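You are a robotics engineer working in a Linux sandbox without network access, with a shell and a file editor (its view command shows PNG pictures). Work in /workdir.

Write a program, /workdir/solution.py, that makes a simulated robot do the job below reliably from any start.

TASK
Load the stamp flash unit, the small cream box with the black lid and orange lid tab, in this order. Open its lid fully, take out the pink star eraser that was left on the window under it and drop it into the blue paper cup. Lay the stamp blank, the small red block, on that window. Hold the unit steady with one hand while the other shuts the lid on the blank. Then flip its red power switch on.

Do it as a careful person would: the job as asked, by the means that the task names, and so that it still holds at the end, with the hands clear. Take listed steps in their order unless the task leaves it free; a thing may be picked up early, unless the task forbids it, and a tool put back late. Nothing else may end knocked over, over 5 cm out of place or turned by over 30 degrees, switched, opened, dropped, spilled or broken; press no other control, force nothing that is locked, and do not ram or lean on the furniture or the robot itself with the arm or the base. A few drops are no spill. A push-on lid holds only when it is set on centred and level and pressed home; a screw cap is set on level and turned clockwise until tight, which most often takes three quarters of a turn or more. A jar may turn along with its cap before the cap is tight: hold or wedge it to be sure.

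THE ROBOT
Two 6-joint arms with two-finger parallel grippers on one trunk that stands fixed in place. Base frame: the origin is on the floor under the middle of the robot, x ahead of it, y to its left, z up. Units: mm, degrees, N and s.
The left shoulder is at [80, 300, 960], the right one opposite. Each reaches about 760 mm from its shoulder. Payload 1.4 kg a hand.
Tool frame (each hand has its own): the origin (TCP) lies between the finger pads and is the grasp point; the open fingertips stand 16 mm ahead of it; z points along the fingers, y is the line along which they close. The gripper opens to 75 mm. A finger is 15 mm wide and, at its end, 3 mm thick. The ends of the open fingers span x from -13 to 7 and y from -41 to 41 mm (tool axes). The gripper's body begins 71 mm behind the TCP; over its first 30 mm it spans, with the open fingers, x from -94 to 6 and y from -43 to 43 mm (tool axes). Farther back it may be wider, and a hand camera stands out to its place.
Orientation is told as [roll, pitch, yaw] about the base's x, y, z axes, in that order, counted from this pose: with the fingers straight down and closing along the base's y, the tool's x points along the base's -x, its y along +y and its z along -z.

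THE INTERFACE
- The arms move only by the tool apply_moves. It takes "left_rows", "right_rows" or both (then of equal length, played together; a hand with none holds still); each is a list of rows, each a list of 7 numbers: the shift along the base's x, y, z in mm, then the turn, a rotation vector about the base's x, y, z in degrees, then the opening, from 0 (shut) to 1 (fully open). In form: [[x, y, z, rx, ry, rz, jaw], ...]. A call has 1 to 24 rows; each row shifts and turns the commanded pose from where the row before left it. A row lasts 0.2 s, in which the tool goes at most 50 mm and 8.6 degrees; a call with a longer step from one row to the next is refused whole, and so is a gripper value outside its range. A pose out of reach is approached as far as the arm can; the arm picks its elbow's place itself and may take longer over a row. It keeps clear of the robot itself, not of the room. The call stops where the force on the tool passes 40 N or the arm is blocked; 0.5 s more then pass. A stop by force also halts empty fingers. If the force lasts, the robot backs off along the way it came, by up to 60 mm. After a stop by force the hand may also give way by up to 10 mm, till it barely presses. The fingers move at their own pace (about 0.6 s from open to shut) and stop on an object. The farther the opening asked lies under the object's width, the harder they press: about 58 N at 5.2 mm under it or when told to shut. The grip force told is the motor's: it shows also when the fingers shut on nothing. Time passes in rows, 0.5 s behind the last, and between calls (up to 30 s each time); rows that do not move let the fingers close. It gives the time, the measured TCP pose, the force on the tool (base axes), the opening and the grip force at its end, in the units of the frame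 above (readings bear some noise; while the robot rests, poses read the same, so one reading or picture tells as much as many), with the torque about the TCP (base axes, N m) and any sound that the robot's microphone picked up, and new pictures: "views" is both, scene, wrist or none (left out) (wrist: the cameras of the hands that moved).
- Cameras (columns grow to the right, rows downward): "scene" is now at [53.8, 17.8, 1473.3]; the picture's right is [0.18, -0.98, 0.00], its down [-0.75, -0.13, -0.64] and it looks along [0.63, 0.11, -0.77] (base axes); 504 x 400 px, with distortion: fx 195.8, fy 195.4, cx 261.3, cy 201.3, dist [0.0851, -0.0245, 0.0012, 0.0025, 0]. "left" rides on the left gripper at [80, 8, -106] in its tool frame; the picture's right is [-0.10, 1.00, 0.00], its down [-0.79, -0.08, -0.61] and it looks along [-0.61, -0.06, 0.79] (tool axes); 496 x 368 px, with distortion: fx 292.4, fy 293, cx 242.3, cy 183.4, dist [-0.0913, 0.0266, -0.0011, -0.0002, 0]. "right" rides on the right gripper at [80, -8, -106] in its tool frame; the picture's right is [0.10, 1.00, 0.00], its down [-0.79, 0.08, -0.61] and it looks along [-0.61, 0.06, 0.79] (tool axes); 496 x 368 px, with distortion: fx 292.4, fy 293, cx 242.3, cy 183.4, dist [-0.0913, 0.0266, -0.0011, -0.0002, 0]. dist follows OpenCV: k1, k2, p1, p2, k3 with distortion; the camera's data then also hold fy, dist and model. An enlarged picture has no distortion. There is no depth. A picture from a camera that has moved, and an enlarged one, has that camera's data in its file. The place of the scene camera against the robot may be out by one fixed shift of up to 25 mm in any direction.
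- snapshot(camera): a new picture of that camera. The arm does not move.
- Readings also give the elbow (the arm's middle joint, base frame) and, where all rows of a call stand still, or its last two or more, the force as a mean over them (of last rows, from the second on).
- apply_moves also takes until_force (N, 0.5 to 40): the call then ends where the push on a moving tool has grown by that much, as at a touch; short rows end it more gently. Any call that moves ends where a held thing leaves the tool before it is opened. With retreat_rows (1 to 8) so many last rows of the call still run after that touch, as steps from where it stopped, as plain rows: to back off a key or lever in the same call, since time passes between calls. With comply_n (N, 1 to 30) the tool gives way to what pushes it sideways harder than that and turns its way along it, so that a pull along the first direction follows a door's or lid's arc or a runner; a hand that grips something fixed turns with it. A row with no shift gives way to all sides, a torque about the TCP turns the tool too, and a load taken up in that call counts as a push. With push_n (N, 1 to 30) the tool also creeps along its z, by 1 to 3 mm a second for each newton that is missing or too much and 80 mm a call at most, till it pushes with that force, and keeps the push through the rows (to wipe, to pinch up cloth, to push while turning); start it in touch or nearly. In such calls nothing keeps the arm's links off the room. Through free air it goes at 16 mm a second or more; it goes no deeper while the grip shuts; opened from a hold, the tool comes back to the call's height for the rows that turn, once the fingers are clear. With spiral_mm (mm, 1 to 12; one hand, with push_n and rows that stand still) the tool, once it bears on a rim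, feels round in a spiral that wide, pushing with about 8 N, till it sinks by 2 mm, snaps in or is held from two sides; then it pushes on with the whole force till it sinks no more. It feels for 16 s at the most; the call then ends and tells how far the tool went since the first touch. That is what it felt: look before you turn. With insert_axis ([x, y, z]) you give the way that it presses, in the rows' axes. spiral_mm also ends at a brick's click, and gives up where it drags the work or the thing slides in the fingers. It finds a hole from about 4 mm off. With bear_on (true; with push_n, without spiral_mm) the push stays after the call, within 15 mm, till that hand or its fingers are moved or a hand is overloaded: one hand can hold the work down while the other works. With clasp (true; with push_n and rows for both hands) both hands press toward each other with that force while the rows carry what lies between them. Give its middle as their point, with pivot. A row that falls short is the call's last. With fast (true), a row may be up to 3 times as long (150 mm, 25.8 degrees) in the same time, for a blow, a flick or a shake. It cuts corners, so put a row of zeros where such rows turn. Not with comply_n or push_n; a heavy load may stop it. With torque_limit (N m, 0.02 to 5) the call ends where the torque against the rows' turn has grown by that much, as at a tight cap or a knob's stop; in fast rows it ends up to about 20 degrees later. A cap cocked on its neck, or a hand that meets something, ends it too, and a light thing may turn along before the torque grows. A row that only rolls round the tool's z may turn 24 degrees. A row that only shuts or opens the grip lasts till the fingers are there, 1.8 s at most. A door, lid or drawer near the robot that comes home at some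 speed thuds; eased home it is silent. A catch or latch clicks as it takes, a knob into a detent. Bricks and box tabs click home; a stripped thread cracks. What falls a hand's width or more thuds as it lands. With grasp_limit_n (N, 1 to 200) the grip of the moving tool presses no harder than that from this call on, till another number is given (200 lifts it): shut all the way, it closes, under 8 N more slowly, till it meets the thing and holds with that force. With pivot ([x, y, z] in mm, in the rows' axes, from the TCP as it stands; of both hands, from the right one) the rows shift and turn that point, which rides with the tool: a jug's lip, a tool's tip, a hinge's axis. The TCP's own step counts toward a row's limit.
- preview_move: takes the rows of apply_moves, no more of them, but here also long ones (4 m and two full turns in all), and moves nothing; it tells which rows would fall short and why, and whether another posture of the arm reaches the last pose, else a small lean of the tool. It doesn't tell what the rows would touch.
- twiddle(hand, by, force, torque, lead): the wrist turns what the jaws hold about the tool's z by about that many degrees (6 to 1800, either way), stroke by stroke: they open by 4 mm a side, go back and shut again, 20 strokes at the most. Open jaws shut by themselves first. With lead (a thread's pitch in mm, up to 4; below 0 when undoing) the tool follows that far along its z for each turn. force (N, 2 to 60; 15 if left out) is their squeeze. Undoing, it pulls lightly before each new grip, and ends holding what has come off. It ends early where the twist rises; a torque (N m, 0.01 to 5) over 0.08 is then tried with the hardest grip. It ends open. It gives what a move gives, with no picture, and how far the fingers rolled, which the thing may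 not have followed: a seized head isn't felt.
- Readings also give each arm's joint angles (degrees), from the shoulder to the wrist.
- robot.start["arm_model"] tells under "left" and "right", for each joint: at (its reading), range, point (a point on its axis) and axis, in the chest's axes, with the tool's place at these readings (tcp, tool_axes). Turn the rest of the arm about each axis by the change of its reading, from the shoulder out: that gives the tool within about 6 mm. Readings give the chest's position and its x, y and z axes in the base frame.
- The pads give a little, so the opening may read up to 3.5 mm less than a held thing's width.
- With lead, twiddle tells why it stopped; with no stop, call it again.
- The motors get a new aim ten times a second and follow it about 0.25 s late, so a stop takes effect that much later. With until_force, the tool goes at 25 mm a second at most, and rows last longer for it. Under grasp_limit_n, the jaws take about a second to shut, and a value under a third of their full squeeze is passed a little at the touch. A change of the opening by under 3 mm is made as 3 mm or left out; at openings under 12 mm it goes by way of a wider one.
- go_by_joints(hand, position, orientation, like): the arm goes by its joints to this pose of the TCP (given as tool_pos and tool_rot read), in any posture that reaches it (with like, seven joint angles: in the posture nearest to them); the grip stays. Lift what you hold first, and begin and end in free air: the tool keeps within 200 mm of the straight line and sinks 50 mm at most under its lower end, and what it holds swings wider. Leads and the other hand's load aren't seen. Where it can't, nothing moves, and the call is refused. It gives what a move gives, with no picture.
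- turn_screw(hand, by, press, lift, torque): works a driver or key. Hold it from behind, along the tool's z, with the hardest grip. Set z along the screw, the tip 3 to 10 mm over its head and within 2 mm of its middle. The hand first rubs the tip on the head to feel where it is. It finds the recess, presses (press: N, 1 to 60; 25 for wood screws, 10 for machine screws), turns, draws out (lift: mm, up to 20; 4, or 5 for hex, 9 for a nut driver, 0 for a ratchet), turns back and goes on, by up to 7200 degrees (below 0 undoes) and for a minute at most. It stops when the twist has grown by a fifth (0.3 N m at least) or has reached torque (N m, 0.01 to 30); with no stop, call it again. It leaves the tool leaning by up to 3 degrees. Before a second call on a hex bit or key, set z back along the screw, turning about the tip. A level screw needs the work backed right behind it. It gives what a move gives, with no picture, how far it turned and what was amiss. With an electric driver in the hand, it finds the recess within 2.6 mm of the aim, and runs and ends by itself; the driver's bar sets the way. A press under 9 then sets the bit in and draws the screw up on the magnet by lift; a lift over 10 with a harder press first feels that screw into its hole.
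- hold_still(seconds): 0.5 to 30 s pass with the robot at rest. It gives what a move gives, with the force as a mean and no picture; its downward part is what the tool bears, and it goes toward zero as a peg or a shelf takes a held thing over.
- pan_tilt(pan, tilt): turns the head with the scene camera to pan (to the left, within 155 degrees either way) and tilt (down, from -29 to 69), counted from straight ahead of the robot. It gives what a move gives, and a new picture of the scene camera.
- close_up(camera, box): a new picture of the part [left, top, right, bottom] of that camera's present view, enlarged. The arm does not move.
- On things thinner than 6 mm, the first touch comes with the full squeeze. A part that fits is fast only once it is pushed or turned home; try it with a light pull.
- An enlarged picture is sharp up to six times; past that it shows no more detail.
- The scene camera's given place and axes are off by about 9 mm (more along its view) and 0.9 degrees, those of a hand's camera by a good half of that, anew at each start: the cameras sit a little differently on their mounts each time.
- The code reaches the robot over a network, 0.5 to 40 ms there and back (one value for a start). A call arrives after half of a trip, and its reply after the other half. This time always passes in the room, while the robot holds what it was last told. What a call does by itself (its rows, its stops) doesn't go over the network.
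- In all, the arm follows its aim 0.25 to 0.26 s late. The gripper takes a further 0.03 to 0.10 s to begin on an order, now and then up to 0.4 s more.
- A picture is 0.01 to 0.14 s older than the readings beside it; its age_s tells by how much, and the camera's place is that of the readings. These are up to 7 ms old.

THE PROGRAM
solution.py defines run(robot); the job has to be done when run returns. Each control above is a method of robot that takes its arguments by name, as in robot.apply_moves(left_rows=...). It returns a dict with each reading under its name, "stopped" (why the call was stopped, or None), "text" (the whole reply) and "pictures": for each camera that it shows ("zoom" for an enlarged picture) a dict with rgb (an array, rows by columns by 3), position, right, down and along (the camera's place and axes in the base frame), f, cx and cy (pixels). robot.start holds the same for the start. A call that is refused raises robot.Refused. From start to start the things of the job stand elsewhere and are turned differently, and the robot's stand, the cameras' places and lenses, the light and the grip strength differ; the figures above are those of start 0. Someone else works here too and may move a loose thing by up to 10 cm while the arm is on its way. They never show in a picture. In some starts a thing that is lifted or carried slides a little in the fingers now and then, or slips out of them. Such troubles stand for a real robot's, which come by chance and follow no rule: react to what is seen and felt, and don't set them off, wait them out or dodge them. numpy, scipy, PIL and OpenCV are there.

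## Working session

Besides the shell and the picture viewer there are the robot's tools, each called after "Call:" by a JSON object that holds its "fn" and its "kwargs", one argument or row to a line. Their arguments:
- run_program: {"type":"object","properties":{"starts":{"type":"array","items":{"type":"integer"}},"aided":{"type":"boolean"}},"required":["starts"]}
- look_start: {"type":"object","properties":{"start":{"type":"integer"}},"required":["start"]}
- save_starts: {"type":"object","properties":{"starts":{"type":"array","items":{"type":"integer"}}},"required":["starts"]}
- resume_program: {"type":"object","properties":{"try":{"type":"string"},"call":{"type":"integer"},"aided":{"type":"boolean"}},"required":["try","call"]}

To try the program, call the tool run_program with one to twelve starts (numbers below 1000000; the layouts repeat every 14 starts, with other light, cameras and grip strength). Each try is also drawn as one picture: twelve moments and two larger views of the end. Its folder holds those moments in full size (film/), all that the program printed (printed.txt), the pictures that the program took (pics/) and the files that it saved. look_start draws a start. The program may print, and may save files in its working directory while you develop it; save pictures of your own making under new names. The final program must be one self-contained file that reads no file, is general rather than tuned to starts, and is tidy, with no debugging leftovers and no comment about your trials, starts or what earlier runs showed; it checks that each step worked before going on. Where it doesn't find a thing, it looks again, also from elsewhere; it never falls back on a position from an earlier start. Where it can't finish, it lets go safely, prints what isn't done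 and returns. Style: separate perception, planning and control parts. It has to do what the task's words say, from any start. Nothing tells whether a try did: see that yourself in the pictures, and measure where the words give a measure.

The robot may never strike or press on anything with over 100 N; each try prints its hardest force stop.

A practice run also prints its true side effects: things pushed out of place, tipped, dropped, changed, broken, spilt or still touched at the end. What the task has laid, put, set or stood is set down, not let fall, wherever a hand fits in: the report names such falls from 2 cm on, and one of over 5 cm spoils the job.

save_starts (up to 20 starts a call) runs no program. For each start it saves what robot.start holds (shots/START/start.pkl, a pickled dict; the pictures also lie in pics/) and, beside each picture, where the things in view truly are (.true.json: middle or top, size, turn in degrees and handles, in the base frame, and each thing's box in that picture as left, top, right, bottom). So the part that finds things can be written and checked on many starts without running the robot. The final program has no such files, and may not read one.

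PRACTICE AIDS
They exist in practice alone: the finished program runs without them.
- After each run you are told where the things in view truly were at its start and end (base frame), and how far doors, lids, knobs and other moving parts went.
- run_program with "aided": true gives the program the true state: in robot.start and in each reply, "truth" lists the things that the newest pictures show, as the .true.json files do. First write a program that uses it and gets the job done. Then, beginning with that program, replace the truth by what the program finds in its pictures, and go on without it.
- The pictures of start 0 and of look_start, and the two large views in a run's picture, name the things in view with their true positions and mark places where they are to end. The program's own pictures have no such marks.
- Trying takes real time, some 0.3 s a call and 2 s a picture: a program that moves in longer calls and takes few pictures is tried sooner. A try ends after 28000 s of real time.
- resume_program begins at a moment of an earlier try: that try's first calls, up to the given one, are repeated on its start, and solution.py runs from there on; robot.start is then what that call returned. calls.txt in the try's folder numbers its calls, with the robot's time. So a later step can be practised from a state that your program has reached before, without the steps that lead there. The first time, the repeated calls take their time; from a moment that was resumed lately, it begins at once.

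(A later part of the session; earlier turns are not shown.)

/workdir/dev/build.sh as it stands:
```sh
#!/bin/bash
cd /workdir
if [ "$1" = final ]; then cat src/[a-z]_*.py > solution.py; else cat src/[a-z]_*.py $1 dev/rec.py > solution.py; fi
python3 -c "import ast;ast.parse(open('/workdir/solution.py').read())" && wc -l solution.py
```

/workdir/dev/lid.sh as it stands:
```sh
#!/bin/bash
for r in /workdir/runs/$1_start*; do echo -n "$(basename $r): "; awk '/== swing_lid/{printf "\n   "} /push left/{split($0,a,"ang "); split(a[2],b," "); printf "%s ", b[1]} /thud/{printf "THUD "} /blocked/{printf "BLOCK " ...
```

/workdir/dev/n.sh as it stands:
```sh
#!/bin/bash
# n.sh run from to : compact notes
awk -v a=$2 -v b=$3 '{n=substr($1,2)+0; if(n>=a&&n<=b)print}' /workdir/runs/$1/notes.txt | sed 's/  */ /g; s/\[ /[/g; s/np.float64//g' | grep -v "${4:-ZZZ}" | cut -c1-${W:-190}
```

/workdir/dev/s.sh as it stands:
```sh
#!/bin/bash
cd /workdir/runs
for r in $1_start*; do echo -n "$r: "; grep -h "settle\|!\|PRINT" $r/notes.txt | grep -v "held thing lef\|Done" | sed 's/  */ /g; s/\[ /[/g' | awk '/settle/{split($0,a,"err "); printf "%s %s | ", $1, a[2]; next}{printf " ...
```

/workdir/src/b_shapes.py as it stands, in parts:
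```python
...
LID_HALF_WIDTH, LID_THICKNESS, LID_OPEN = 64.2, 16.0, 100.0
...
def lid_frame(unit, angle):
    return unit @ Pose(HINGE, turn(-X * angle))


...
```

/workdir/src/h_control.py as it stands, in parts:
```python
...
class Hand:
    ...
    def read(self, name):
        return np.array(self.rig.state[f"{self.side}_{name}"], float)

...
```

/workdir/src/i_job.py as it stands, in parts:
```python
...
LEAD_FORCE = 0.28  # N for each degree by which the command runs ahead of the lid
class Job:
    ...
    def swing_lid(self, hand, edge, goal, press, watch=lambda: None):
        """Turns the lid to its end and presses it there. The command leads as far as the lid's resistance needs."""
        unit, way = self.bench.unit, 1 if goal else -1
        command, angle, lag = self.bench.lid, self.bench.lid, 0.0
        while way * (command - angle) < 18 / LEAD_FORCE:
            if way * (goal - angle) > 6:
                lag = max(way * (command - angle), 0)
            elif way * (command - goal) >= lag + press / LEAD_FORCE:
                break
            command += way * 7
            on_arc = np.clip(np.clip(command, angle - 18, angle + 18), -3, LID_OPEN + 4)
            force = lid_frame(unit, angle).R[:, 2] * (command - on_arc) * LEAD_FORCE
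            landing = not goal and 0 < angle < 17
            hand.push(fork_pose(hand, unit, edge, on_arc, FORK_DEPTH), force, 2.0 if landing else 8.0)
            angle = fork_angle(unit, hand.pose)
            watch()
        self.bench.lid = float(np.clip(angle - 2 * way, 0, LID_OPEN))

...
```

```bash
cd /workdir; dev/lid.sh 016; dev/s.sh 016; dev/n.sh 016_start26 120 190 "settle\|travel"
```

```text
016_start15: 
   0.6 4.9 11.4 17.4 23.9 29.4 33.9 45.9 58.8 66.9 73.3 81.6 89.6 96.9 101.8 102.6 
   98.0 91.3 86.5 77.7 70.8 64.5 57.0 51.4 45.8 38.9 27.7 17.2 10.1 3.0 THUD 1.0 -1.1 -1.7 
016_start16: 
   0.9 6.9 13.8 20.2 26.9 32.7 39.3 45.9 56.2 65.6 73.1 81.0 88.8 96.0 102.2 102.6 
   97.6 91.6 83.4 75.4 67.8 59.6 51.9 42.4 35.8 30.7 24.9 17.7 9.9 2.2 1.1 -0.3 -0.6 -1.3 
016_start17: 
   0.7 7.3 14.2 20.5 27.8 35.6 42.8 51.2 57.9 65.4 73.2 79.9 87.4 95.3 101.3 101.9 
   97.4 91.0 82.9 73.6 65.3 55.5 47.2 38.9 29.5 22.8 17.2 11.5 7.8 0.8 -0.4 -1.0 -1.5 
016_start26: 
   0.5 5.5 12.4 18.5 25.6 32.3 38.4 47.3 57.5 65.6 72.8 79.6 87.9 95.6 101.6 102.7 
   96.9 90.6 81.6 73.0 65.3 55.8 48.7 41.1 31.9 24.3 17.0 13.7 10.2 3.6 THUD 0.5 -2.1 -2.7 -3.3 
016_start15: [23] [1.4 -0.2 0.8]3 | [24] [0. 0.1 -0. ]1 | [49] [-0.5 0.2 3.1]4 | [63] [-0.7 0. -1.8]2 | [66] [0.2 -0.5 0.3]2 | [71] [0.1 1. -0.4]4 | [79] [-0.3 -0.6 -0. ]2 | [98] [0.5 0.1 -0.6]1 | [101] [-0.5 0.7 -0.2]2 | [105] [0.6 0.5 0.1]3 | [113] [0.1 -0.5 0.7]2 | [128] [-0.2 -0.7 0.1]2 | [129] [0.1 -0.2 -0.7]1 | [138] [0.5 0.6 0.3]3 | [156] ! {'heard': 'thud'} | [161] [-0.5 -1.9 -0.6]1 | [177] [-1.7 -1.8 -0.9]1 | [181] [0.3 1.3 0.1]3 | [189] ! {'heard': 'click'} | 
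016_start16: [22] [0.2 0.4 -0.6]2 | [23] [-0.2 -0.5 1.9]1 | [44] [-0.3 0.8 -0.3]2 | [57] [-0.3 0.9 -0.3]1 | [59] [0.1 2. 0.8]1 | [64] [0.5 -0.6 -3. ]4 | [71] [-1.3 -0. 0.1]1 | [90] [-1.3 -0.8 -1.4]1 | [92] [-1.2 -1.4 -2. ]1 | [96] [0.6 1.3 -2.4]3 | [106] [0.2 0. -5.1]4 | [122] [0.5 0.4 -0.5]3 | [123] [-1.3 1.4 -1.1]1 | [130] [-0.4 -1.1 0.4]1 | [154] [-0.1 0.3 0.3]1 | [170] [0.5 -1.5 -0.5]1 | [173] [-0.1 0.1 0.8]2 | [181] ! {'heard': 'click'} | 
016_start17: [22] [1.1 -0.1 -1.6]2 | [23] [0.9 0.7 -0.1]1 | [43] [1.8 -0.1 2.2]1 | [56] [1.4 0.4 0. ]1 | [58] [0.9 -0.5 0.2]1 | [62] [0.6 0.8 0.5]3 | [70] [0.6 -1.3 2.2]2 | [90] [0.2 0.4 0.3]1 | [93] [-1.7 -0.6 -3. ]2 | [98] [-0.5 -0.2 -0.3]4 | [106] [1.3 0.6 0.4]2 | [120] [1.5 0.1 0.9]2 | [121] [1. -0. 1.1]1 | [129] [-1.4 0.5 0.9]2 | [153] [0.6 0.2 2.8]2 | [169] [1. -0.7 0.3]1 | [173] [-0. 0.9 -0.7]3 | [182] ! {'heard': 'click'} | 
016_start26: [22] [0.1 0.3 0.7]2 | [23] [-0.7 1.4 -0.1]1 | [44] [-0.4 0.7 2.4]1 | [59] [0.7 -0.4 0.1]3 | [62] [0.8 0.9 0.1]2 | [64] [0.7 0.3 0.9]1 | [71] [1.3 -0. -0.7]1 | [90] [0.1 -0.3 -1.7]1 | [92] [-0.4 -2. 0.1]1 | [95] [1. 0.5 0.3]2 | [103] [0.2 -0. -0. ]1 | [118] [0.2 -0.2 -1.2]2 | [119] [-0.8 -1.1 1.7]1 | [126] [-0.2 0.7 0.7]1 | [144] ! {'heard': 'thud'} | [150] [-0.5 -1.8 -0.7]1 | [167] [-1.1 -1.8 -1.9]1 | [171] [0.3 1.2 0.9]3 | 
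[120] gap left 25.00 26.10 0.10
[122] fix right OK [-77.9 -147.4 176.3] d [0.9 -3.1 1.8] [-0.3 -0.2 -0. ] x [0.5 0. 0. 0. ] share 0.96 bod134/148 but23/23 dis36/36 lev11/12 lid85/85 pla27/28 tab4/4 win71/71
[124] fix right OK [-55. -104.9 120. ] d [-2.9 0.5 -3.6] [0.4 0.8 0.4] x [0.6 0. 0. 0. ] share 0.66 bod42/53 but13/23 dis21/21 lev2/2 lid94/103 pla17/17 tab23/23 win6/90
[125] gap right 0.00 0.00 34.60
[127] push right F [0. 0. -8.] lag [0.9 1.2 -3. ] rot [-0.1 -0.3 -0.1] ft [-0.6 -1. 6.1] ang -9.2 gap 0.00
[127] bear [-1.1 -0.3 6.1] [0.9 1.2 -3. ]
[129] thing blank True [676.9 -107.8 959.6] u [1.3 4.6 80. ] 146 0
[129] == swing_lid 0 t 202.90
[130] push left F [0. 0. 0.] lag [0.4 6.5 -3.7] rot [0.1 -0.7 0.4] ft [6.7 4.5 0.2] ang 96.9 gap 26.10
[130] bear [-0.2 0. 6.2] [0.9 1.3 -3. ]
[131] push left F [0. 0. 0.] lag [-0.4 8.2 -3.1] rot [-0.1 -0.3 0.2] ft [6.1 3.1 0.3] ang 90.6 gap 26.10
[131] bear [-0.2 -0.3 6.3] [0.8 1.3 -3. ]
[132] push left F [0. 0. 0.] lag [1. 5. -3.4] rot [0. -0.3 -0.1] ft [3.8 1. 0.1] ang 81.6 gap 26.10
[132] bear [-0.2 -0.6 6.9] [0.8 1.3 -3. ]
[133] push left F [0. 0. 0.] lag [1.7 2.4 -3.2] rot [0. -0.3 -0.5] ft [6.7 2.6 0.7] ang 73.0 gap 26.10
[133] bear [-0.4 -0.2 5.8] [0.9 1.4 -3. ]
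[134] push left F [0. 0. 0.] lag [1.4 1.7 -3.5] rot [-0.3 -0.3 -0.9] ft [6. 1.3 0.6] ang 65.3 gap 26.10
[134] bear [-0.7 0.3 5.9] [0.8 1.5 -3. ]
[135] push left F [0. 0. 0.] lag [1.5 -1.1 -6.8] rot [-0.3 0.4 -1.2] ft [-0.4 1.1 -1.5] ang 55.8 gap 26.10
[135] bear [-0.6 -0.6 6. ] [0.8 1.5 -3. ]
[136] push left F [0. 0. 0.] lag [1.5 -0.6 -6.7] rot [-0.4 0.7 -1.2] ft [6.2 1.1 -0.8] ang 48.7 gap 26.10
[136] bear [0.3 0.1 6.2] [0.8 1.5 -3. ]
[137] push left F [0. 0. 0.] lag [1. -0.3 -7.8] rot [-0.7 1.2 -1.1] ft [6.5 0.9 0.8] ang 41.1 gap 26.10
[137] bear [-0.4 -0.8 6.6] [0.8 1.5 -3. ]
[138] push left F [0. 0. 0.] lag [0.6 -1.3 -11. ] rot [-0.7 1.8 -1. ] ft [4.3 0.6 -0.8] ang 31.9 gap 26.10
[138] bear [-0.5 0. 5.3] [0.8 1.6 -3. ]
[139] push left F [0. 0. 0.] lag [-0.2 -1.6 -11.6] rot [-0.6 1.9 -1.1] ft [5.4 0.5 0.1] ang 24.3 gap 26.10
[139] bear [-0.7 0.6 6.4] [0.8 1.6 -3. ]
[140] push left F [0. 0. 0.] lag [-1.8 -0.2 -12.2] rot [-0.9 2.3 -1.2] ft [4.4 0.8 -1.1] ang 17.0 gap 26.10
[140] bear [0.4 -0.1 6.2] [0.8 1.6 -3. ]
[141] push left F [0. 0. 0.] lag [-2.3 0.2 -4.9] rot [-0.6 2. -0.6] ft [2.8 0.9 0. ] ang 13.7 gap 26.10
[141] bear [-1.1 -0.4 6.9] [0.8 1.6 -3. ]
[142] push left F [0. 0. 0.] lag [-3. 0.1 1.9] rot [-0.5 1.6 -0.3] ft [-0.2 0.6 1.2] ang 10.2 gap 26.10
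[142] bear [-0.2 0.4 7. ] [0.7 1.7 -3. ]
[143] push left F [0. 0. 0.] lag [-3.8 -0.6 2.8] rot [-0.8 1.7 -0.2] ft [0.3 -0.5 1.8] ang 3.6 gap 26.10
[143] bear [0. -0.8 6.4] [0.8 1.8 -3. ]
[144] ! {'heard': 'thud'}
[144] push left F [-0. -0. -0.5] lag [-2.3 -2.2 6.8] rot [-0.3 0.6 -0.5] ft [0.1 0.4 1.1] ang 0.5 gap 26.10
[144] bear [-1.5 -0.6 5.8] [0.7 1.8 -3. ]
[145] push left F [-0. -0. -2.4] lag [-1.5 -3.1 1.8] rot [-0.2 0.8 -0.7] ft [0.6 0.7 3.4] ang -2.1 gap 26.10
[145] bear [-0.4 -0.8 5.9] [0.8 1.9 -3. ]
[146] push left F [0. 0.2 -4.4] lag [-1.7 -1.7 0.5] rot [-0.2 0.7 -0.7] ft [-2.6 -0.3 5. ] ang -2.7 gap 26.10
[146] bear [-1.5 -0.5 6.6] [0.7 1.8 -3. ]
[147] push left F [0. 0.3 -6.3] lag [-1.6 -1.4 -0.6] rot [-0.2 0.3 -0.6] ft [0.1 -0.1 4.4] ang -3.3 gap 26.50
[147] bear [-1. -0.8 5.9] [1. 2. -3.3]
[147] == unfork_lid 0 t 241.00
[149] gap left 37.00 37.10 0.00
[154] gap left 75.00 74.90 0.10
[156] gap right 75.00 74.90 0.10
[157] fit_unit True [673. -110.3 879.6] -43.92 lid 0.28 -24.00 share 0.88 bod95/99 but16/18 dis28/28 lev9/10 lid64/85 pla21/23 tab25/32 win27/29
[157] == switch_on 0 t 263.20
[158] fit_unit True [673. -110.2 879.6] -43.91 lid 0.29 -24.00 share 0.88 bod95/99 but16/18 dis28/28 lev9/10 lid64/85 pla21/23 tab25/32 win27/29
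[159] lever True -23.96 [(0.71), (0.71), (0.04)]
[161] thing cup True [482. -293. 879.6] u [-10.8 -264.1 0. ] 1 0
[163] fix right OK [-80. -145.6 175.4] d [2.2 0.7 2.4] [-0.5 -0.6 -0.1] x [-0.4 0. 0. 0. ] share 0.87 bod108/116 but23/23 dis36/36 lev10/12 lid64/91 pla27/28 tab29/38 win47/51
[166] fix right OK [-67.3 -148.6 72.5] d [-0.9 0. -1.1] [-0.2 0.3 0.2] x [0.4 0. 0. 0. ] share 0.77 bod54/82 dis23/23 lev11/12 lid20/21 pla27/27 tab5/12 win23/36
[168] fix right OK [-68. -131.2 64.7] d [2. -1.2 -0. ] [-0. 0. -0.1] x [-0. 0. 0. 0.] share 0.72 bod49/82 dis24/24 lev11/12 lid18/20 pla27/27 tab1/17 win28/37
[174] gap right 60.00 64.00 13.80
[177] gap right 54.00 63.60 10.60
[179] ! {'stopped': 'stopped in row 1 (right hand): the held thing left the tool; the commanded pose is now the measured one', 'heard': 'click', 'stopped in row 1 (right hand)': 'the held th
[180] gap right 48.00 48.80 0.10
[181] gap right 75.00 74.90 0.00
[185] gap right 75.00 74.90 0.00
[186] fit_unit True [673. -110.3 879.6] -43.92 lid 0.30 -23.96 share 0.85 bod94/99 but16/18 dis28/28 lev1/10 lid64/85 pla20/23 tab24/32 win27/29
[187] lever True 23.95 [(0.04), (0.62), (0.75)]
[187] PRINT Done: the eraser is in the cup, the blank lies under the shut lid, and the unit is on.
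```

View /workdir/runs/016_start26/film.png

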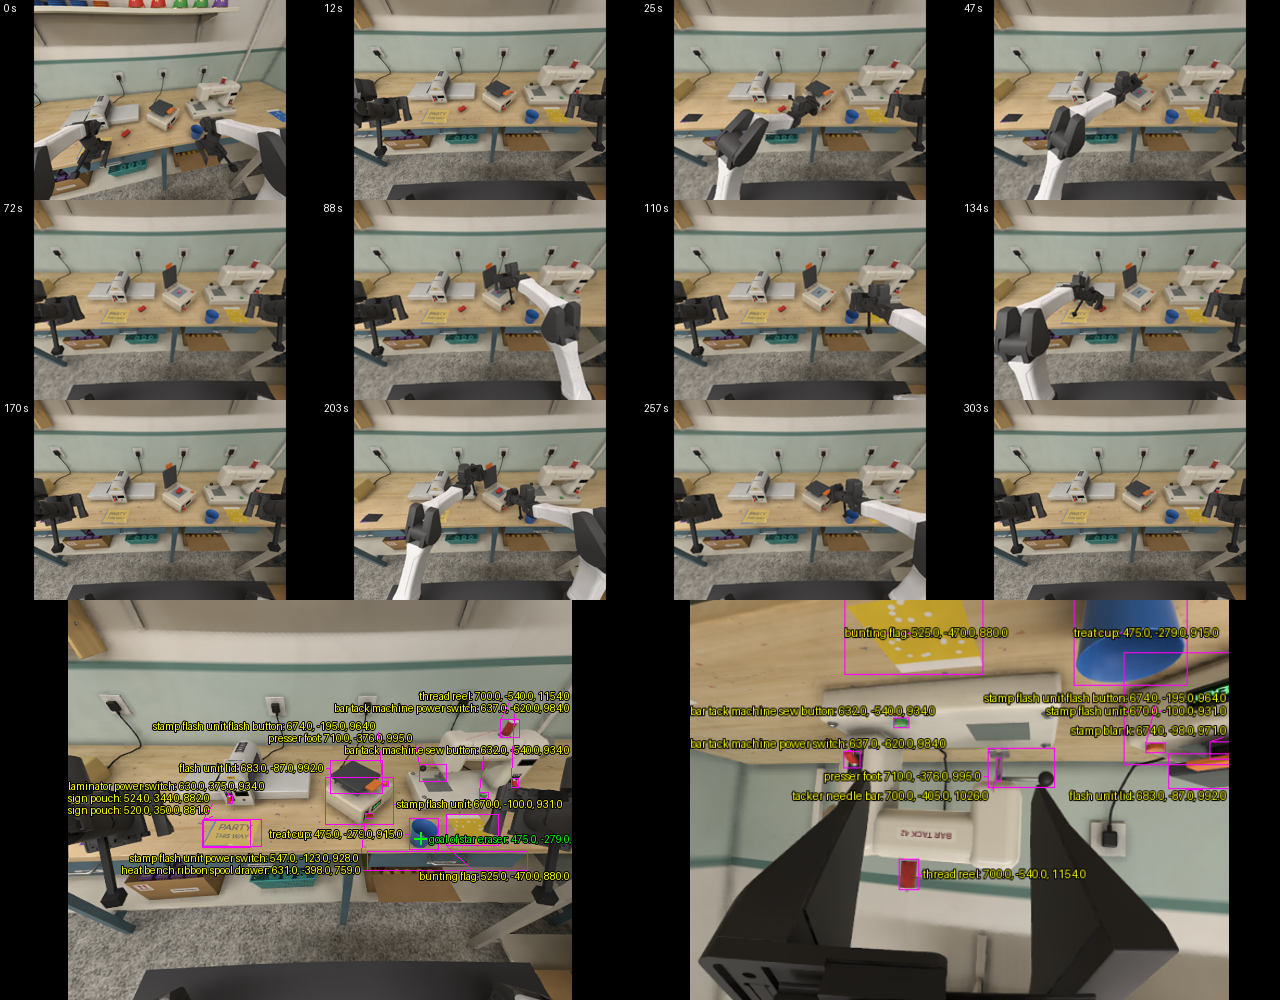

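```bash
cd /workdir/dev; cat ed.py; python3 - <<'E'
p='/workdir/src/i_job.py'
s=open(p).read()
old='''            command += way * 7
            on_arc = np.clip(np.clip(command, angle - 18, angle + 18), -3, LID_OPEN + 4)
            force = lid_frame(unit, angle).R[:, 2] * (command - on_arc) * LEAD_FORCE
            landing = not goal and 0 < angle < 17
'''
new='''            landing = not goal and 0 < angle < 17
            command = min(command - 7, -lag - 9) if landing else command + way * 7
            on_arc = np.clip(np.clip(command, angle - 18, angle + 18), -3, LID_OPEN + 4)
            force = lid_frame(unit, angle).R[:, 2] * (command - on_arc) * LEAD_FORCE
'''
assert old in s
s=s.replace(old,new).replace("force, 2.0 if landing else 8.0)","force, 2.4 if landing else 8.0)")
open(p,'w').write(s)
E
./build.sh
```

```text
S={}
def edit(p):
    S['p']='/workdir/'+p; S['s']=open(S['p']).read()
def save(): open(S['p'],'w').write(S['s'])
def rep(a,b):
    assert S['s'].count(a)==1,(a,S['s'].count(a)); S['s']=S['s'].replace(a,b); save()
def between(a,b,new):
    s=S['s']; assert s.count(a)==1,(a,s.count(a)); i=s.index(a); j=s.index(b,i); S['s']=s[:i]+new+s[j:]; save()
1704 solution.py
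```

Call:
{"fn": "run_program", "kwargs": {
  "starts": [18,19,21,22,23,24],
  "aided": true
}}

```text
start 18: the program ran to its end; ended at 297 s after 181 calls; force stops 0; side effects: none; picture: runs/017_start18/film.png
truly, at the start (base frame, mm): flash unit lid middle [733.0, 63.0, 991.0], turned to -0.0 degrees (shut 0.0, open 100.0); treat cup middle [567.0, -211.0, 915.0], turned 147.0 degrees; stamp blank middle [595.0, 232.0, 891.0], turned -72.0 degrees; stamp flash unit middle [720.0, 50.0, 931.0], turned -45.0 degrees; stamp flash unit power switch middle [597.0, 26.0, 916.0], turned to -0.0 degrees (shut 0.0, open 48.0); bunting flag middle [575.0, -320.0, 880.0], its own corners [[510.0, -265.0, 880.0], [510.0, -375.0, 880.0], [640.0, -375.0, 880.0], [640.0, -265.0, 880.0]], 100% lying open; sign pouch middle [574.0, 494.0, 882.0], turned -93.0 degrees; sign pouch middle [570.0, 500.0, 881.0], turned -91.0 degrees; heat bench ribbon spool drawer middle [681.0, -248.0, 759.0], slid to 0.0 (shut 0.0, open 315.0); mini notebook drawer middle [681.0, 418.0, 759.0], slid to 0.0 (shut 0.0, open 315.0); presser foot middle [760.0, -226.0, 995.0], slid to 30.0 (shut 0.0, open 30.0)
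truly, at the end (base frame, mm): flash unit lid middle [733.0, 63.0, 992.0], turned to 0.3 degrees (shut 0.0, open 100.0); treat cup middle [567.0, -211.0, 915.0], turned 147.0 degrees; stamp flash unit middle [720.0, 50.0, 931.0], turned -45.0 degrees; stamp flash unit power switch middle [598.0, 27.0, 928.0], turned to 48.0 degrees (shut 0.0, open 48.0); bunting flag middle [575.0, -320.0, 880.0], its own corners [[510.0, -265.0, 880.0], [510.0, -375.0, 880.0], [640.0, -375.0, 880.0], [640.0, -265.0, 880.0]], 100% lying open; sign pouch middle [570.0, 500.0, 881.0], turned -91.0 degrees; sign pouch middle [574.0, 494.0, 882.0], turned -93.0 degrees; bar tack machine power switch middle [687.0, -470.0, 984.0], turned to -0.0 degrees (shut 0.0, open 48.0); bar tack machine sew button middle [682.0, -390.0, 934.0], slid to -0.0 (shut 0.0, open 3.0); laminator power switch middle [680.0, 525.0, 934.0], turned to -0.0 degrees (shut 0.0, open 48.0); thread reel middle [750.0, -390.0, 1154.0], turned -90.0 degrees; tacker needle bar middle [750.0, -255.0, 1026.0], slid to -0.0 (shut 0.0, open 40.0); tacker handwheel middle [750.0, -523.0, 1085.0], turned to 0.0 degrees (shut 0.0, open 360.0); presser foot middle [760.0, -226.0, 995.0], slid to 30.0 (shut 0.0, open 30.0)
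truly, parts that move: flash unit lid turns from 0 (shut) to 100 (open) degrees: -0 at the start, -0 to 100 on the way, 0.3 at the end; stamp flash unit power switch turns from 0 (shut) to 48 (open) degrees: -0 at the start, -0 to 48 on the way, 48 at the end; heat bench ribbon spool drawer slides from 0 (shut) to 315 (open) mm: 0 at the start, 0 to 0 on the way, 0 at the end; mini notebook drawer slides from 0 (shut) to 315 (open) mm: 0 at the start, 0 to 0 on the way, 0 at the end; presser foot slides from 0 (shut) to 30 (open) mm: 30 at the start, 30 to 30 on the way, 30 at the end; laminator power switch turns from 0 (shut) to 48 (open) degrees: -0 at the start, -0 to -0 on the way, -0 at the end; tacker handwheel turns from 0 (shut) to 360 (open) degrees: 0 at the start, 0 to 0 on the way, 0 at the end; raffle drum crank turns from 0 (shut) to 360 (open) degrees: 0 at the start, 0 to 0 on the way, 0 at the end
Done: the eraser is in the cup, the blank lies under the shut lid, and the unit is on.

start 19: the program ran to its end; ended at 295 s after 182 calls; force stops 0; side effects: none; picture: runs/017_start19/film.png
truly, at the start (base frame, mm): flash unit lid middle [633.0, -87.0, 991.0], turned to -0.0 degrees (shut 0.0, open 100.0); treat cup middle [473.0, -353.0, 915.0], turned 45.0 degrees; stamp blank middle [479.0, 183.0, 891.0], turned 119.0 degrees; stamp flash unit middle [620.0, -100.0, 931.0], turned -45.0 degrees; stamp flash unit power switch middle [497.0, -124.0, 916.0], turned to -0.0 degrees (shut 0.0, open 48.0); sign pouch middle [470.0, 350.0, 881.0], turned -91.0 degrees; sign pouch middle [474.0, 344.0, 882.0], turned -93.0 degrees; bunting flag middle [475.0, -470.0, 880.0], its own corners [[410.0, -415.0, 880.0],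 [410.0, -525.0, 880.0], [540.0, -525.0, 880.0], [540.0, -415.0, 880.0]], 100% lying open; laminator power switch middle [580.0, 375.0, 934.0], turned to -0.0 degrees (shut 0.0, open 48.0); mini notebook drawer middle [581.0, 268.0, 759.0], slid to 0.0 (shut 0.0, open 315.0); heat bench ribbon spool drawer middle [581.0, -398.0, 759.0], slid to 0.0 (shut 0.0, open 315.0); stamp flash unit flash button middle [624.0, -195.0, 964.0], slid to -0.0 (shut 0.0, open 3.0); bar tack machine sew button middle [582.0, -540.0, 934.0], slid to -0.0 (shut 0.0, open 3.0); presser foot middle [660.0, -376.0, 995.0], slid to 30.0 (shut 0.0, open 30.0); laminator middle [710.0, 340.0, 960.0], turned -90.0 degrees; bar tack machine power switch middle [587.0, -620.0, 984.0], turned to -0.0 degrees (shut 0.0, open 48.0)
truly, at the end (base frame, mm): flash unit lid middle [633.0, -87.0, 992.0], turned to 0.2 degrees (shut 0.0, open 100.0); treat cup middle [473.0, -353.0, 915.0], turned 45.0 degrees; stamp flash unit middle [620.0, -100.0, 931.0], turned -45.0 degrees; stamp flash unit power switch middle [498.0, -123.0, 928.0], turned to 48.0 degrees (shut 0.0, open 48.0); sign pouch middle [470.0, 350.0, 881.0], turned -91.0 degrees; bunting flag middle [475.0, -470.0, 880.0], its own corners [[410.0, -415.0, 880.0], [410.0, -525.0, 880.0], [540.0, -525.0, 880.0], [540.0, -415.0, 880.0]], 100% lying open; sign pouch middle [474.0, 344.0, 882.0], turned -93.0 degrees; laminator power switch middle [580.0, 375.0, 934.0], turned to -0.0 degrees (shut 0.0, open 48.0); tacker needle bar middle [650.0, -405.0, 1026.0], slid to -0.0 (shut 0.0, open 40.0); bar tack machine sew button middle [582.0, -540.0, 934.0], slid to -0.0 (shut 0.0, open 3.0); presser foot middle [660.0, -376.0, 995.0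], slid to 30.0 (shut 0.0, open 30.0); bar tack machine power switch middle [587.0, -620.0, 984.0], turned to -0.0 degrees (shut 0.0, open 48.0); thread reel middle [650.0, -540.0, 1154.0], turned -90.0 degrees; stamp flash unit flash button middle [624.0, -195.0, 964.0], slid to -0.0 (shut 0.0, open 3.0); laminator middle [710.0, 340.0, 960.0], turned -90.0 degrees; heat bench ribbon spool drawer middle [581.0, -398.0, 759.0], slid to 0.0 (shut 0.0, open 315.0)
truly, parts that move: flash unit lid turns from 0 (shut) to 100 (open) degrees: -0 at the start, -0 to 100 on the way, 0.2 at the end; stamp flash unit power switch turns from 0 (shut) to 48 (open) degrees: -0 at the start, -0 to 48 on the way, 48 at the end; laminator power switch turns from 0 (shut) to 48 (open) degrees: -0 at the start, -0 to -0 on the way, -0 at the end; mini notebook drawer slides from 0 (shut) to 315 (open) mm: 0 at the start, 0 to 0 on the way, 0 at the end; heat bench ribbon spool drawer slides from 0 (shut) to 315 (open) mm: 0 at the start, 0 to 0 on the way, 0 at the end; stamp flash unit flash button slides from 0 (shut) to 3 (open) mm: -0 at the start, -0 to -0 on the way, -0 at the end; bar tack machine sew button slides from 0 (shut) to 3 (open) mm: -0 at the start, -0 to -0 on the way, -0 at the end; presser foot slides from 0 (shut) to 30 (open) mm: 30 at the start, 30 to 30 on the way, 30 at the end
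Done: the eraser is in the cup, the blank lies under the shut lid, and the unit is on.

start 21: the program ran to its end; ended at 306 s after 186 calls; force stops 0; side effects: none; picture: runs/017_start21/film.png
truly, at the start (base frame, mm): flash unit lid middle [683.0, -37.0, 991.0], turned to -0.0 degrees (shut 0.0, open 100.0); treat cup middle [564.0, -260.0, 915.0], turned 105.0 degrees; stamp blank middle [598.0, 137.0, 891.0], turned -36.0 degrees; stamp flash unit middle [670.0, -50.0, 931.0], turned -45.0 degrees; stamp flash unit power switch middle [547.0, -74.0, 916.0], turned to -0.0 degrees (shut 0.0, open 48.0); sign pouch middle [524.0, 394.0, 882.0], turned -93.0 degrees; sign pouch middle [520.0, 400.0, 881.0], turned -91.0 degrees; bunting flag middle [525.0, -420.0, 880.0], its own corners [[460.0, -365.0, 880.0], [460.0, -475.0, 880.0], [590.0, -475.0, 880.0], [590.0, -365.0, 880.0]], 100% lying open; mini notebook drawer middle [631.0, 318.0, 759.0], slid to 0.0 (shut 0.0, open 315.0); heat bench ribbon spool drawer middle [631.0, -348.0, 759.0], slid to 0.0 (shut 0.0, open 315.0); stamp flash unit flash button middle [674.0, -145.0, 964.0], slid to -0.0 (shut 0.0, open 3.0); presser foot middle [710.0, -326.0, 995.0], slid to 30.0 (shut 0.0, open 30.0); bar tack machine power switch middle [637.0, -570.0, 984.0], turned to -0.0 degrees (shut 0.0, open 48.0); laminator middle [760.0, 390.0, 960.0], turned -90.0 degrees; thread reel middle [700.0, -490.0, 1154.0], turned -90.0 degrees
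truly, at the end (base frame, mm): flash unit lid middle [683.0, -37.0, 992.0], turned to 0.2 degrees (shut 0.0, open 100.0); treat cup middle [564.0, -260.0, 915.0], turned 105.0 degrees; stamp flash unit middle [670.0, -50.0, 931.0], turned -45.0 degrees; stamp flash unit power switch middle [548.0, -74.0, 928.0], turned to 48.0 degrees (shut 0.0, open 48.0); sign pouch middle [520.0, 400.0, 881.0], turned -91.0 degrees; sign pouch middle [524.0, 394.0, 882.0], turned -93.0 degrees; bunting flag middle [525.0, -420.0, 880.0], its own corners [[460.0, -365.0, 880.0], [460.0, -475.0, 880.0], [590.0, -475.0, 880.0], [590.0, -365.0, 880.0]], 100% lying open; laminator power switch middle [630.0, 425.0, 934.0], turned to -0.0 degrees (shut 0.0, open 48.0); bar tack machine sew button middle [632.0, -490.0, 934.0], slid to -0.0 (shut 0.0, open 3.0); bar tack machine power switch middle [637.0, -570.0, 984.0], turned to -0.0 degrees (shut 0.0, open 48.0); tacker needle bar middle [700.0, -355.0, 1026.0], slid to -0.0 (shut 0.0, open 40.0); thread reel middle [700.0, -490.0, 1154.0], turned -90.0 degrees; presser foot middle [710.0, -326.0, 995.0], slid to 30.0 (shut 0.0, open 30.0); tacker handwheel middle [700.0, -623.0, 1085.0], turned to 0.0 degrees (shut 0.0, open 360.0); stamp flash unit flash button middle [674.0, -145.0, 964.0], slid to -0.0 (shut 0.0, open 3.0); heat bench ribbon spool drawer middle [631.0, -348.0, 759.0], slid to 0.0 (shut 0.0, open 315.0)
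truly, parts that move: flash unit lid turns from 0 (shut) to 100 (open) degrees: -0 at the start, -0 to 100 on the way, 0.2 at the end; stamp flash unit power switch turns from 0 (shut) to 48 (open) degrees: -0 at the start, -0 to 48 on the way, 48 at the end; mini notebook drawer slides from 0 (shut) to 315 (open) mm: 0 at the start, 0 to 0 on the way, 0 at the end; heat bench ribbon spool drawer slides from 0 (shut) to 315 (open) mm: 0 at the start, 0 to 0 on the way, 0 at the end; stamp flash unit flash button slides from 0 (shut) to 3 (open) mm: -0 at the start, -0 to -0 on the way, -0 at the end; presser foot slides from 0 (shut) to 30 (open) mm: 30 at the start, 30 to 30 on the way, 30 at the end; bar tack machine power switch turns from 0 (shut) to 48 (open) degrees: -0 at the start, -0 to -0 on the way, -0 at the end; laminator power switch turns from 0 (shut) to 48 (open) degrees: -0 at the start, -0 to -0 on the way, -0 at the end
Done: the eraser is in the cup, the blank lies under the shut lid, and the unit is on.

start 22: the program ran to its end; ended at 328 s after 198 calls; force stops 0; side effects: none; picture: runs/017_start22/film.png
truly, at the start (base frame, mm): flash unit lid middle [733.0, 63.0, 991.0], turned to -0.0 degrees (shut 0.0, open 100.0); treat cup middle [587.0, -159.0, 915.0], turned -90.0 degrees; stamp blank middle [540.0, 217.0, 891.0], turned -143.0 degrees; stamp flash unit middle [720.0, 50.0, 931.0], turned -45.0 degrees; stamp flash unit power switch middle [597.0, 26.0, 916.0], turned to -0.0 degrees (shut 0.0, open 48.0); bunting flag middle [575.0, -320.0, 880.0], its own corners [[510.0, -265.0, 880.0], [510.0, -375.0, 880.0], [640.0, -375.0, 880.0], [640.0, -265.0, 880.0]], 100% lying open; sign pouch middle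 [574.0, 494.0, 882.0], turned -93.0 degrees; sign pouch middle [570.0, 500.0, 881.0], turned -91.0 degrees; heat bench ribbon spool drawer middle [681.0, -248.0, 759.0], slid to 0.0 (shut 0.0, open 315.0); mini notebook drawer middle [681.0, 418.0, 759.0], slid to 0.0 (shut 0.0, open 315.0); bar tack machine power switch middle [687.0, -470.0, 984.0], turned to -0.0 degrees (shut 0.0, open 48.0); presser foot middle [760.0, -226.0, 995.0], slid to 30.0 (shut 0.0, open 30.0); stamp flash unit flash button middle [724.0, -45.0, 964.0], slid to -0.0 (shut 0.0, open 3.0)
truly, at the end (base frame, mm): flash unit lid middle [733.0, 63.0, 992.0], turned to 0.2 degrees (shut 0.0, open 100.0); treat cup middle [587.0, -159.0, 915.0], turned -90.0 degrees; stamp flash unit middle [720.0, 50.0, 931.0], turned -45.0 degrees; stamp flash unit power switch middle [598.0, 27.0, 928.0], turned to 48.0 degrees (shut 0.0, open 48.0); bunting flag middle [575.0, -320.0, 880.0], its own corners [[510.0, -265.0, 880.0], [510.0, -375.0, 880.0], [640.0, -375.0, 880.0], [640.0, -265.0, 880.0]], 100% lying open; sign pouch middle [570.0, 500.0, 881.0], turned -91.0 degrees; sign pouch middle [574.0, 494.0, 882.0], turned -93.0 degrees; bar tack machine power switch middle [687.0, -470.0, 984.0], turned to -0.0 degrees (shut 0.0, open 48.0); bar tack machine sew button middle [682.0, -390.0, 934.0], slid to -0.0 (shut 0.0, open 3.0); laminator power switch middle [680.0, 525.0, 934.0], turned to -0.0 degrees (shut 0.0, open 48.0); thread reel middle [750.0, -390.0, 1154.0], turned -90.0 degrees; tacker needle bar middle [750.0, -255.0, 1026.0], slid to -0.0 (shut 0.0, open 40.0); tacker handwheel middle [750.0, -523.0, 1085.0], turned to 0.0 degrees (shut 0.0, open 360.0); presser foot middle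 [760.0, -226.0, 995.0], slid to 30.0 (shut 0.0, open 30.0); mini notebook drawer middle [681.0, 418.0, 759.0], slid to 0.0 (shut 0.0, open 315.0)
truly, parts that move: flash unit lid turns from 0 (shut) to 100 (open) degrees: -0 at the start, -0 to 100 on the way, 0.2 at the end; stamp flash unit power switch turns from 0 (shut) to 48 (open) degrees: -0 at the start, -0 to 48 on the way, 48 at the end; heat bench ribbon spool drawer slides from 0 (shut) to 315 (open) mm: 0 at the start, 0 to 0 on the way, 0 at the end; mini notebook drawer slides from 0 (shut) to 315 (open) mm: 0 at the start, 0 to 0 on the way, 0 at the end; bar tack machine power switch turns from 0 (shut) to 48 (open) degrees: -0 at the start, -0 to -0 on the way, -0 at the end; presser foot slides from 0 (shut) to 30 (open) mm: 30 at the start, 30 to 30 on the way, 30 at the end; stamp flash unit flash button slides from 0 (shut) to 3 (open) mm: -0 at the start, -0 to -0 on the way, -0 at the end; laminator power switch turns from 0 (shut) to 48 (open) degrees: -0 at the start, -0 to -0 on the way, -0 at the end
lay_blank: the blank is no longer where it was
Done: the eraser is in the cup, the blank lies under the shut lid, and the unit is on.

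start 23: the program ran to its end; ended at 284 s after 180 calls; force stops 0; side effects: none; picture: runs/017_start23/film.png
truly, at the start (base frame, mm): flash unit lid middle [633.0, 63.0, 991.0], turned to -0.0 degrees (shut 0.0, open 100.0); treat cup middle [502.0, -200.0, 915.0], turned 37.0 degrees; stamp blank middle [435.0, 272.0, 891.0], turned 107.0 degrees; stamp flash unit middle [620.0, 50.0, 931.0], turned -45.0 degrees; stamp flash unit power switch middle [497.0, 26.0, 916.0], turned to -0.0 degrees (shut 0.0, open 48.0); bunting flag middle [475.0, -320.0, 880.0], its own corners [[410.0, -265.0, 880.0], [410.0, -375.0, 880.0], [540.0, -375.0, 880.0], [540.0, -265.0, 880.0]], 100% lying open; sign pouch middle [474.0, 494.0, 882.0], turned -93.0 degrees; sign pouch middle [470.0, 500.0, 881.0], turned -91.0 degrees; heat bench ribbon spool drawer middle [581.0, -248.0, 759.0], slid to 0.0 (shut 0.0, open 315.0); mini notebook drawer middle [581.0, 418.0, 759.0], slid to 0.0 (shut 0.0, open 315.0); bar tack machine power switch middle [587.0, -470.0, 984.0], turned to -0.0 degrees (shut 0.0, open 48.0); laminator power switch middle [580.0, 525.0, 934.0], turned to -0.0 degrees (shut 0.0, open 48.0); presser foot middle [660.0, -226.0, 995.0], slid to 30.0 (shut 0.0, open 30.0); stamp flash unit flash button middle [624.0, -45.0, 964.0], slid to -0.0 (shut 0.0, open 3.0); thread reel middle [650.0, -390.0, 1154.0], turned -90.0 degrees
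truly, at the end (base frame, mm): flash unit lid middle [633.0, 63.0, 992.0], turned to 0.2 degrees (shut 0.0, open 100.0); treat cup middle [502.0, -200.0, 915.0], turned 37.0 degrees; stamp flash unit middle [620.0, 50.0, 931.0], turned -45.0 degrees; stamp flash unit power switch middle [498.0, 27.0, 928.0], turned to 48.0 degrees (shut 0.0, open 48.0); bunting flag middle [475.0, -320.0, 880.0], its own corners [[410.0, -265.0, 880.0], [410.0, -375.0, 880.0], [540.0, -375.0, 880.0], [540.0, -265.0, 880.0]], 100% lying open; sign pouch middle [474.0, 494.0, 882.0], turned -93.0 degrees; sign pouch middle [470.0, 500.0, 881.0], turned -91.0 degrees; bar tack machine power switch middle [587.0, -470.0, 984.0], turned to -0.0 degrees (shut 0.0, open 48.0); bar tack machine sew button middle [582.0, -390.0, 934.0], slid to -0.0 (shut 0.0, open 3.0); laminator power switch middle [580.0, 525.0, 934.0], turned to -0.0 degrees (shut 0.0, open 48.0); thread reel middle [650.0, -390.0, 1154.0], turned -90.0 degrees; tacker handwheel middle [650.0, -523.0, 1085.0], turned to 0.0 degrees (shut 0.0, open 360.0); tacker needle bar middle [650.0, -255.0, 1026.0], slid to -0.0 (shut 0.0, open 40.0); presser foot middle [660.0, -226.0, 995.0], slid to 30.0 (shut 0.0, open 30.0); mini notebook drawer middle [581.0, 418.0, 759.0], slid to 0.0 (shut 0.0, open 315.0); laminator middle [710.0, 490.0, 960.0], turned -90.0 degrees
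truly, parts that move: flash unit lid turns from 0 (shut) to 100 (open) degrees: -0 at the start, -0 to 100 on the way, 0.2 at the end; stamp flash unit power switch turns from 0 (shut) to 48 (open) degrees: -0 at the start, -0 to 48 on the way, 48 at the end; heat bench ribbon spool drawer slides from 0 (shut) to 315 (open) mm: 0 at the start, 0 to 0 on the way, 0 at the end; mini notebook drawer slides from 0 (shut) to 315 (open) mm: 0 at the start, 0 to 0 on the way, 0 at the end; bar tack machine power switch turns from 0 (shut) to 48 (open) degrees: -0 at the start, -0 to -0 on the way, -0 at the end; laminator power switch turns from 0 (shut) to 48 (open) degrees: -0 at the start, -0 to -0 on the way, -0 at the end; presser foot slides from 0 (shut) to 30 (open) mm: 30 at the start, 30 to 30 on the way, 30 at the end; stamp flash unit flash button slides from 0 (shut) to 3 (open) mm: -0 at the start, -0 to -0 on the way, -0 at the end
Done: the eraser is in the cup, the blank lies under the shut lid, and the unit is on.

start 24: the program ran to its end; ended at 292 s after 186 calls; force stops 0; side effects: none; picture: runs/017_start24/film.png
truly, at the start (base frame, mm): flash unit lid middle [633.0, -37.0, 991.0], turned to -0.0 degrees (shut 0.0, open 100.0); treat cup middle [468.0, -240.0, 915.0], turned 0.0 degrees; stamp blank middle [444.0, 141.0, 891.0], turned 136.0 degrees; stamp flash unit middle [620.0, -50.0, 931.0], turned -45.0 degrees; stamp flash unit power switch middle [497.0, -74.0, 916.0], turned to -0.0 degrees (shut 0.0, open 48.0); sign pouch middle [470.0, 400.0, 881.0], turned -91.0 degrees; sign pouch middle [474.0, 394.0, 882.0], turned -93.0 degrees; bunting flag middle [475.0, -420.0, 880.0], its own corners [[410.0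, -365.0, 880.0], [410.0, -475.0, 880.0], [540.0, -475.0, 880.0], [540.0, -365.0, 880.0]], 100% lying open; mini notebook drawer middle [581.0, 318.0, 759.0], slid to 0.0 (shut 0.0, open 315.0); heat bench ribbon spool drawer middle [581.0, -348.0, 759.0], slid to 0.0 (shut 0.0, open 315.0); stamp flash unit flash button middle [624.0, -145.0, 964.0], slid to -0.0 (shut 0.0, open 3.0); presser foot middle [660.0, -326.0, 995.0], slid to 30.0 (shut 0.0, open 30.0); bar tack machine power switch middle [587.0, -570.0, 984.0], turned to -0.0 degrees (shut 0.0, open 48.0); laminator middle [710.0, 390.0, 960.0], turned -90.0 degrees
truly, at the end (base frame, mm): flash unit lid middle [633.0, -37.0, 992.0], turned to 0.3 degrees (shut 0.0, open 100.0); treat cup middle [468.0, -240.0, 915.0], turned 0.0 degrees; stamp flash unit middle [620.0, -50.0, 931.0], turned -45.0 degrees; stamp flash unit power switch middle [498.0, -73.0, 928.0], turned to 48.0 degrees (shut 0.0, open 48.0); sign pouch middle [470.0, 400.0, 881.0], turned -91.0 degrees; sign pouch middle [474.0, 394.0, 882.0], turned -93.0 degrees; bunting flag middle [475.0, -420.0, 880.0], its own corners [[410.0, -365.0, 880.0], [410.0, -475.0, 880.0], [540.0, -475.0, 880.0], [540.0, -365.0, 880.0]], 100% lying open; laminator power switch middle [580.0, 425.0, 934.0], turned to -0.0 degrees (shut 0.0, open 48.0); bar tack machine sew button middle [582.0, -490.0, 934.0], slid to -0.0 (shut 0.0, open 3.0); bar tack machine power switch middle [587.0, -570.0, 984.0], turned to -0.0 degrees (shut 0.0, open 48.0); thread reel middle [650.0, -490.0, 1154.0], turned -90.0 degrees; presser foot middle [660.0, -326.0, 995.0], slid to 30.0 (shut 0.0, open 30.0); stamp flash unit flash button middle [624.0, -145.0, 964.0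], slid to -0.0 (shut 0.0, open 3.0); tacker handwheel middle [650.0, -623.0, 1085.0], turned to 0.0 degrees (shut 0.0, open 360.0); laminator middle [710.0, 390.0, 960.0], turned -90.0 degrees; heat bench ribbon spool drawer middle [581.0, -348.0, 759.0], slid to 0.0 (shut 0.0, open 315.0)
truly, parts that move: flash unit lid turns from 0 (shut) to 100 (open) degrees: -0 at the start, -0 to 100 on the way, 0.3 at the end; stamp flash unit power switch turns from 0 (shut) to 48 (open) degrees: -0 at the start, -0 to 48 on the way, 48 at the end; mini notebook drawer slides from 0 (shut) to 315 (open) mm: 0 at the start, 0 to 0 on the way, 0 at the end; heat bench ribbon spool drawer slides from 0 (shut) to 315 (open) mm: 0 at the start, 0 to 0 on the way, 0 at the end; stamp flash unit flash button slides from 0 (shut) to 3 (open) mm: -0 at the start, -0 to -0 on the way, -0 at the end; presser foot slides from 0 (shut) to 30 (open) mm: 30 at the start, 30 to 30 on the way, 30 at the end; bar tack machine power switch turns from 0 (shut) to 48 (open) degrees: -0 at the start, -0 to -0 on the way, -0 at the end; laminator power switch turns from 0 (shut) to 48 (open) degrees: -0 at the start, -0 to -0 on the way, -0 at the end
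Done: the eraser is in the cup, the blank lies under the shut lid, and the unit is on.
```

```bash
cd /workdir; dev/lid.sh 017; grep -h "PRINT\|!" runs/017*/notes.txt | cut -c1-100
```

```text
017_start18: 
   0.6 6.5 13.2 19.7 26.6 34.2 42.1 49.7 57.3 64.4 72.8 79.1 87.5 95.0 101.1 101.7 
   96.9 90.3 82.4 75.3 67.7 62.1 54.1 48.3 40.7 29.1 21.5 15.0 THUD -0.6 -0.9 -1.6 
017_start19: 
   0.9 5.6 11.9 18.1 24.3 30.6 35.9 44.3 55.8 64.6 72.7 80.9 88.6 95.9 102.7 103.4 
   97.1 90.3 81.7 73.9 65.6 57.4 49.3 40.6 35.3 29.0 24.7 17.8 10.3 THUD -1.3 -1.8 -2.3 
017_start21: 
   0.6 5.3 11.4 18.5 24.8 30.9 36.2 47.4 58.3 65.9 72.6 79.8 88.4 96.3 101.9 102.8 
   96.6 89.9 83.0 76.9 70.5 63.0 58.0 52.3 45.8 38.7 31.1 17.7 11.3 -1.4 -1.9 -2.6 
017_start22: 
   0.5 6.0 12.8 19.3 25.7 33.1 41.5 49.2 57.2 63.7 71.7 79.3 86.9 94.2 100.6 101.1 
   96.9 89.6 80.3 71.4 63.0 53.5 45.2 37.0 27.8 24.0 18.4 12.3 -0.2 -0.8 -1.3 
017_start23: 
   0.4 10.8 12.4 19.0 25.4 30.4 38.7 48.6 57.2 64.9 72.9 80.1 88.4 95.9 101.4 102.1 
   97.1 90.9 82.8 77.4 69.7 64.1 57.1 50.8 44.7 36.9 23.5 16.2 THUD -0.4 -0.8 -1.2 
017_start24: 
   1.1 7.0 13.5 20.0 25.9 32.2 38.5 47.2 55.6 64.7 72.0 80.0 87.6 95.0 100.9 101.6 
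   96.5 89.4 80.8 72.8 64.3 56.0 47.1 39.1 32.5 27.7 22.4 15.4 THUD -0.6 -1.2 -1.7 
[139]    ! {'heard': 'thud'}
[169]    ! {'stopped': 'stopped in row 1 (right hand): the held thing left the tool; the commanded p
[171]    ! {'stopped': 'stopped in row 1 (right hand): the held thing left the tool; the commanded p
[174]    ! {'heard': 'click'}
[181] PRINT Done: the eraser is in the cup, the blank lies under the shut lid, and the unit is on.
[30]    ! {'stopped': 'stopped in row 6 (left hand): the held thing left the tool; the commanded pos
[142]    ! {'heard': 'thud'}
[174]    ! {'stopped': 'stopped in row 1 (right hand): the held thing left the tool; the commanded p
[182] PRINT Done: the eraser is in the cup, the blank lies under the shut lid, and the unit is on.
[31]    ! {'stopped': 'stopped in row 6 (left hand): the held thing left the tool; the commanded pos
[106]    ! {'left hand out of reach, approached as far as the arm can': "row 1 (row 1: the arm can't
[175]    ! {'stopped': 'stopped in row 4 (right hand): the held thing left the tool; the commanded p
[179]    ! {'heard': 'click'}
[186] PRINT Done: the eraser is in the cup, the blank lies under the shut lid, and the unit is on.
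[95] PRINT lay_blank: the blank is no longer where it was
[186]    ! {'stopped': 'stopped in row 1 (right hand): the held thing left the tool; the commanded p
[191]    ! {'heard': 'click'}
[198] PRINT Done: the eraser is in the cup, the blank lies under the shut lid, and the unit is on.
[30]    ! {'stopped': 'stopped in row 4 (left hand): the held thing left the tool; the commanded pos
[138]    ! {'heard': 'thud'}
[173]    ! {'heard': 'click'}
[180] PRINT Done: the eraser is in the cup, the blank lies under the shut lid, and the unit is on.
[144]    ! {'heard': 'thud'}
[172]    ! {'stopped': 'stopped in row 1 (right hand): the held thing left the tool; the commanded p
[174]    ! {'stopped': 'stopped in row 1 (right hand): the held thing left the tool; the commanded p
[179]    ! {'heard': 'click'}
[186] PRINT Done: the eraser is in the cup, the blank lies under the shut lid, and the unit is on.
```

```bash
cd /workdir/dev; sed -i 's/force, 2.4 if landing else 8.0)/force, 1.0 if landing else 8.0)/' ../src/i_job.py; ./build.sh; ./n.sh 017_start21 100 112
```

```text
1704 solution.py
[100] == set_down 0 t 148.10
[101] travel left err [1.6 -0.9 6.8]
[102] hold [1.8 -0.4 1.8 -1.5] share 0.97 bla23/24 bla16/16
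[102] fix left OK [-35.8 -7.1 168.4] d [-0.2 -2.5 -2.9] [0.4 0.1 -0.1] x [-0.4 0. 0. 0. ] share 0.84 bod26/51 but17/23 lid110/114 tab13/13 win25/26
[104] settle left [-9.1 3. 117. ] err [1.2 0.9 -0.7] [0.1 -0.1 0.1] n 2
[106] ! {'left hand out of reach, approached as far as the arm can': "row 1 (row 1: the arm can't take that pose from this posture; short by 0.0 mm and 4.0 degrees)"}
[107] gap left 57.40 57.30 0.10
[109] travel left err [-2.8 2.2 -26. ]
[110] gap left 75.00 74.90 0.00
[112] thing blank True [680.7 -59. 961.1] u [12.5 4.4 80. ] 152 0
[112] == shut_lid 0 t 170.60
```

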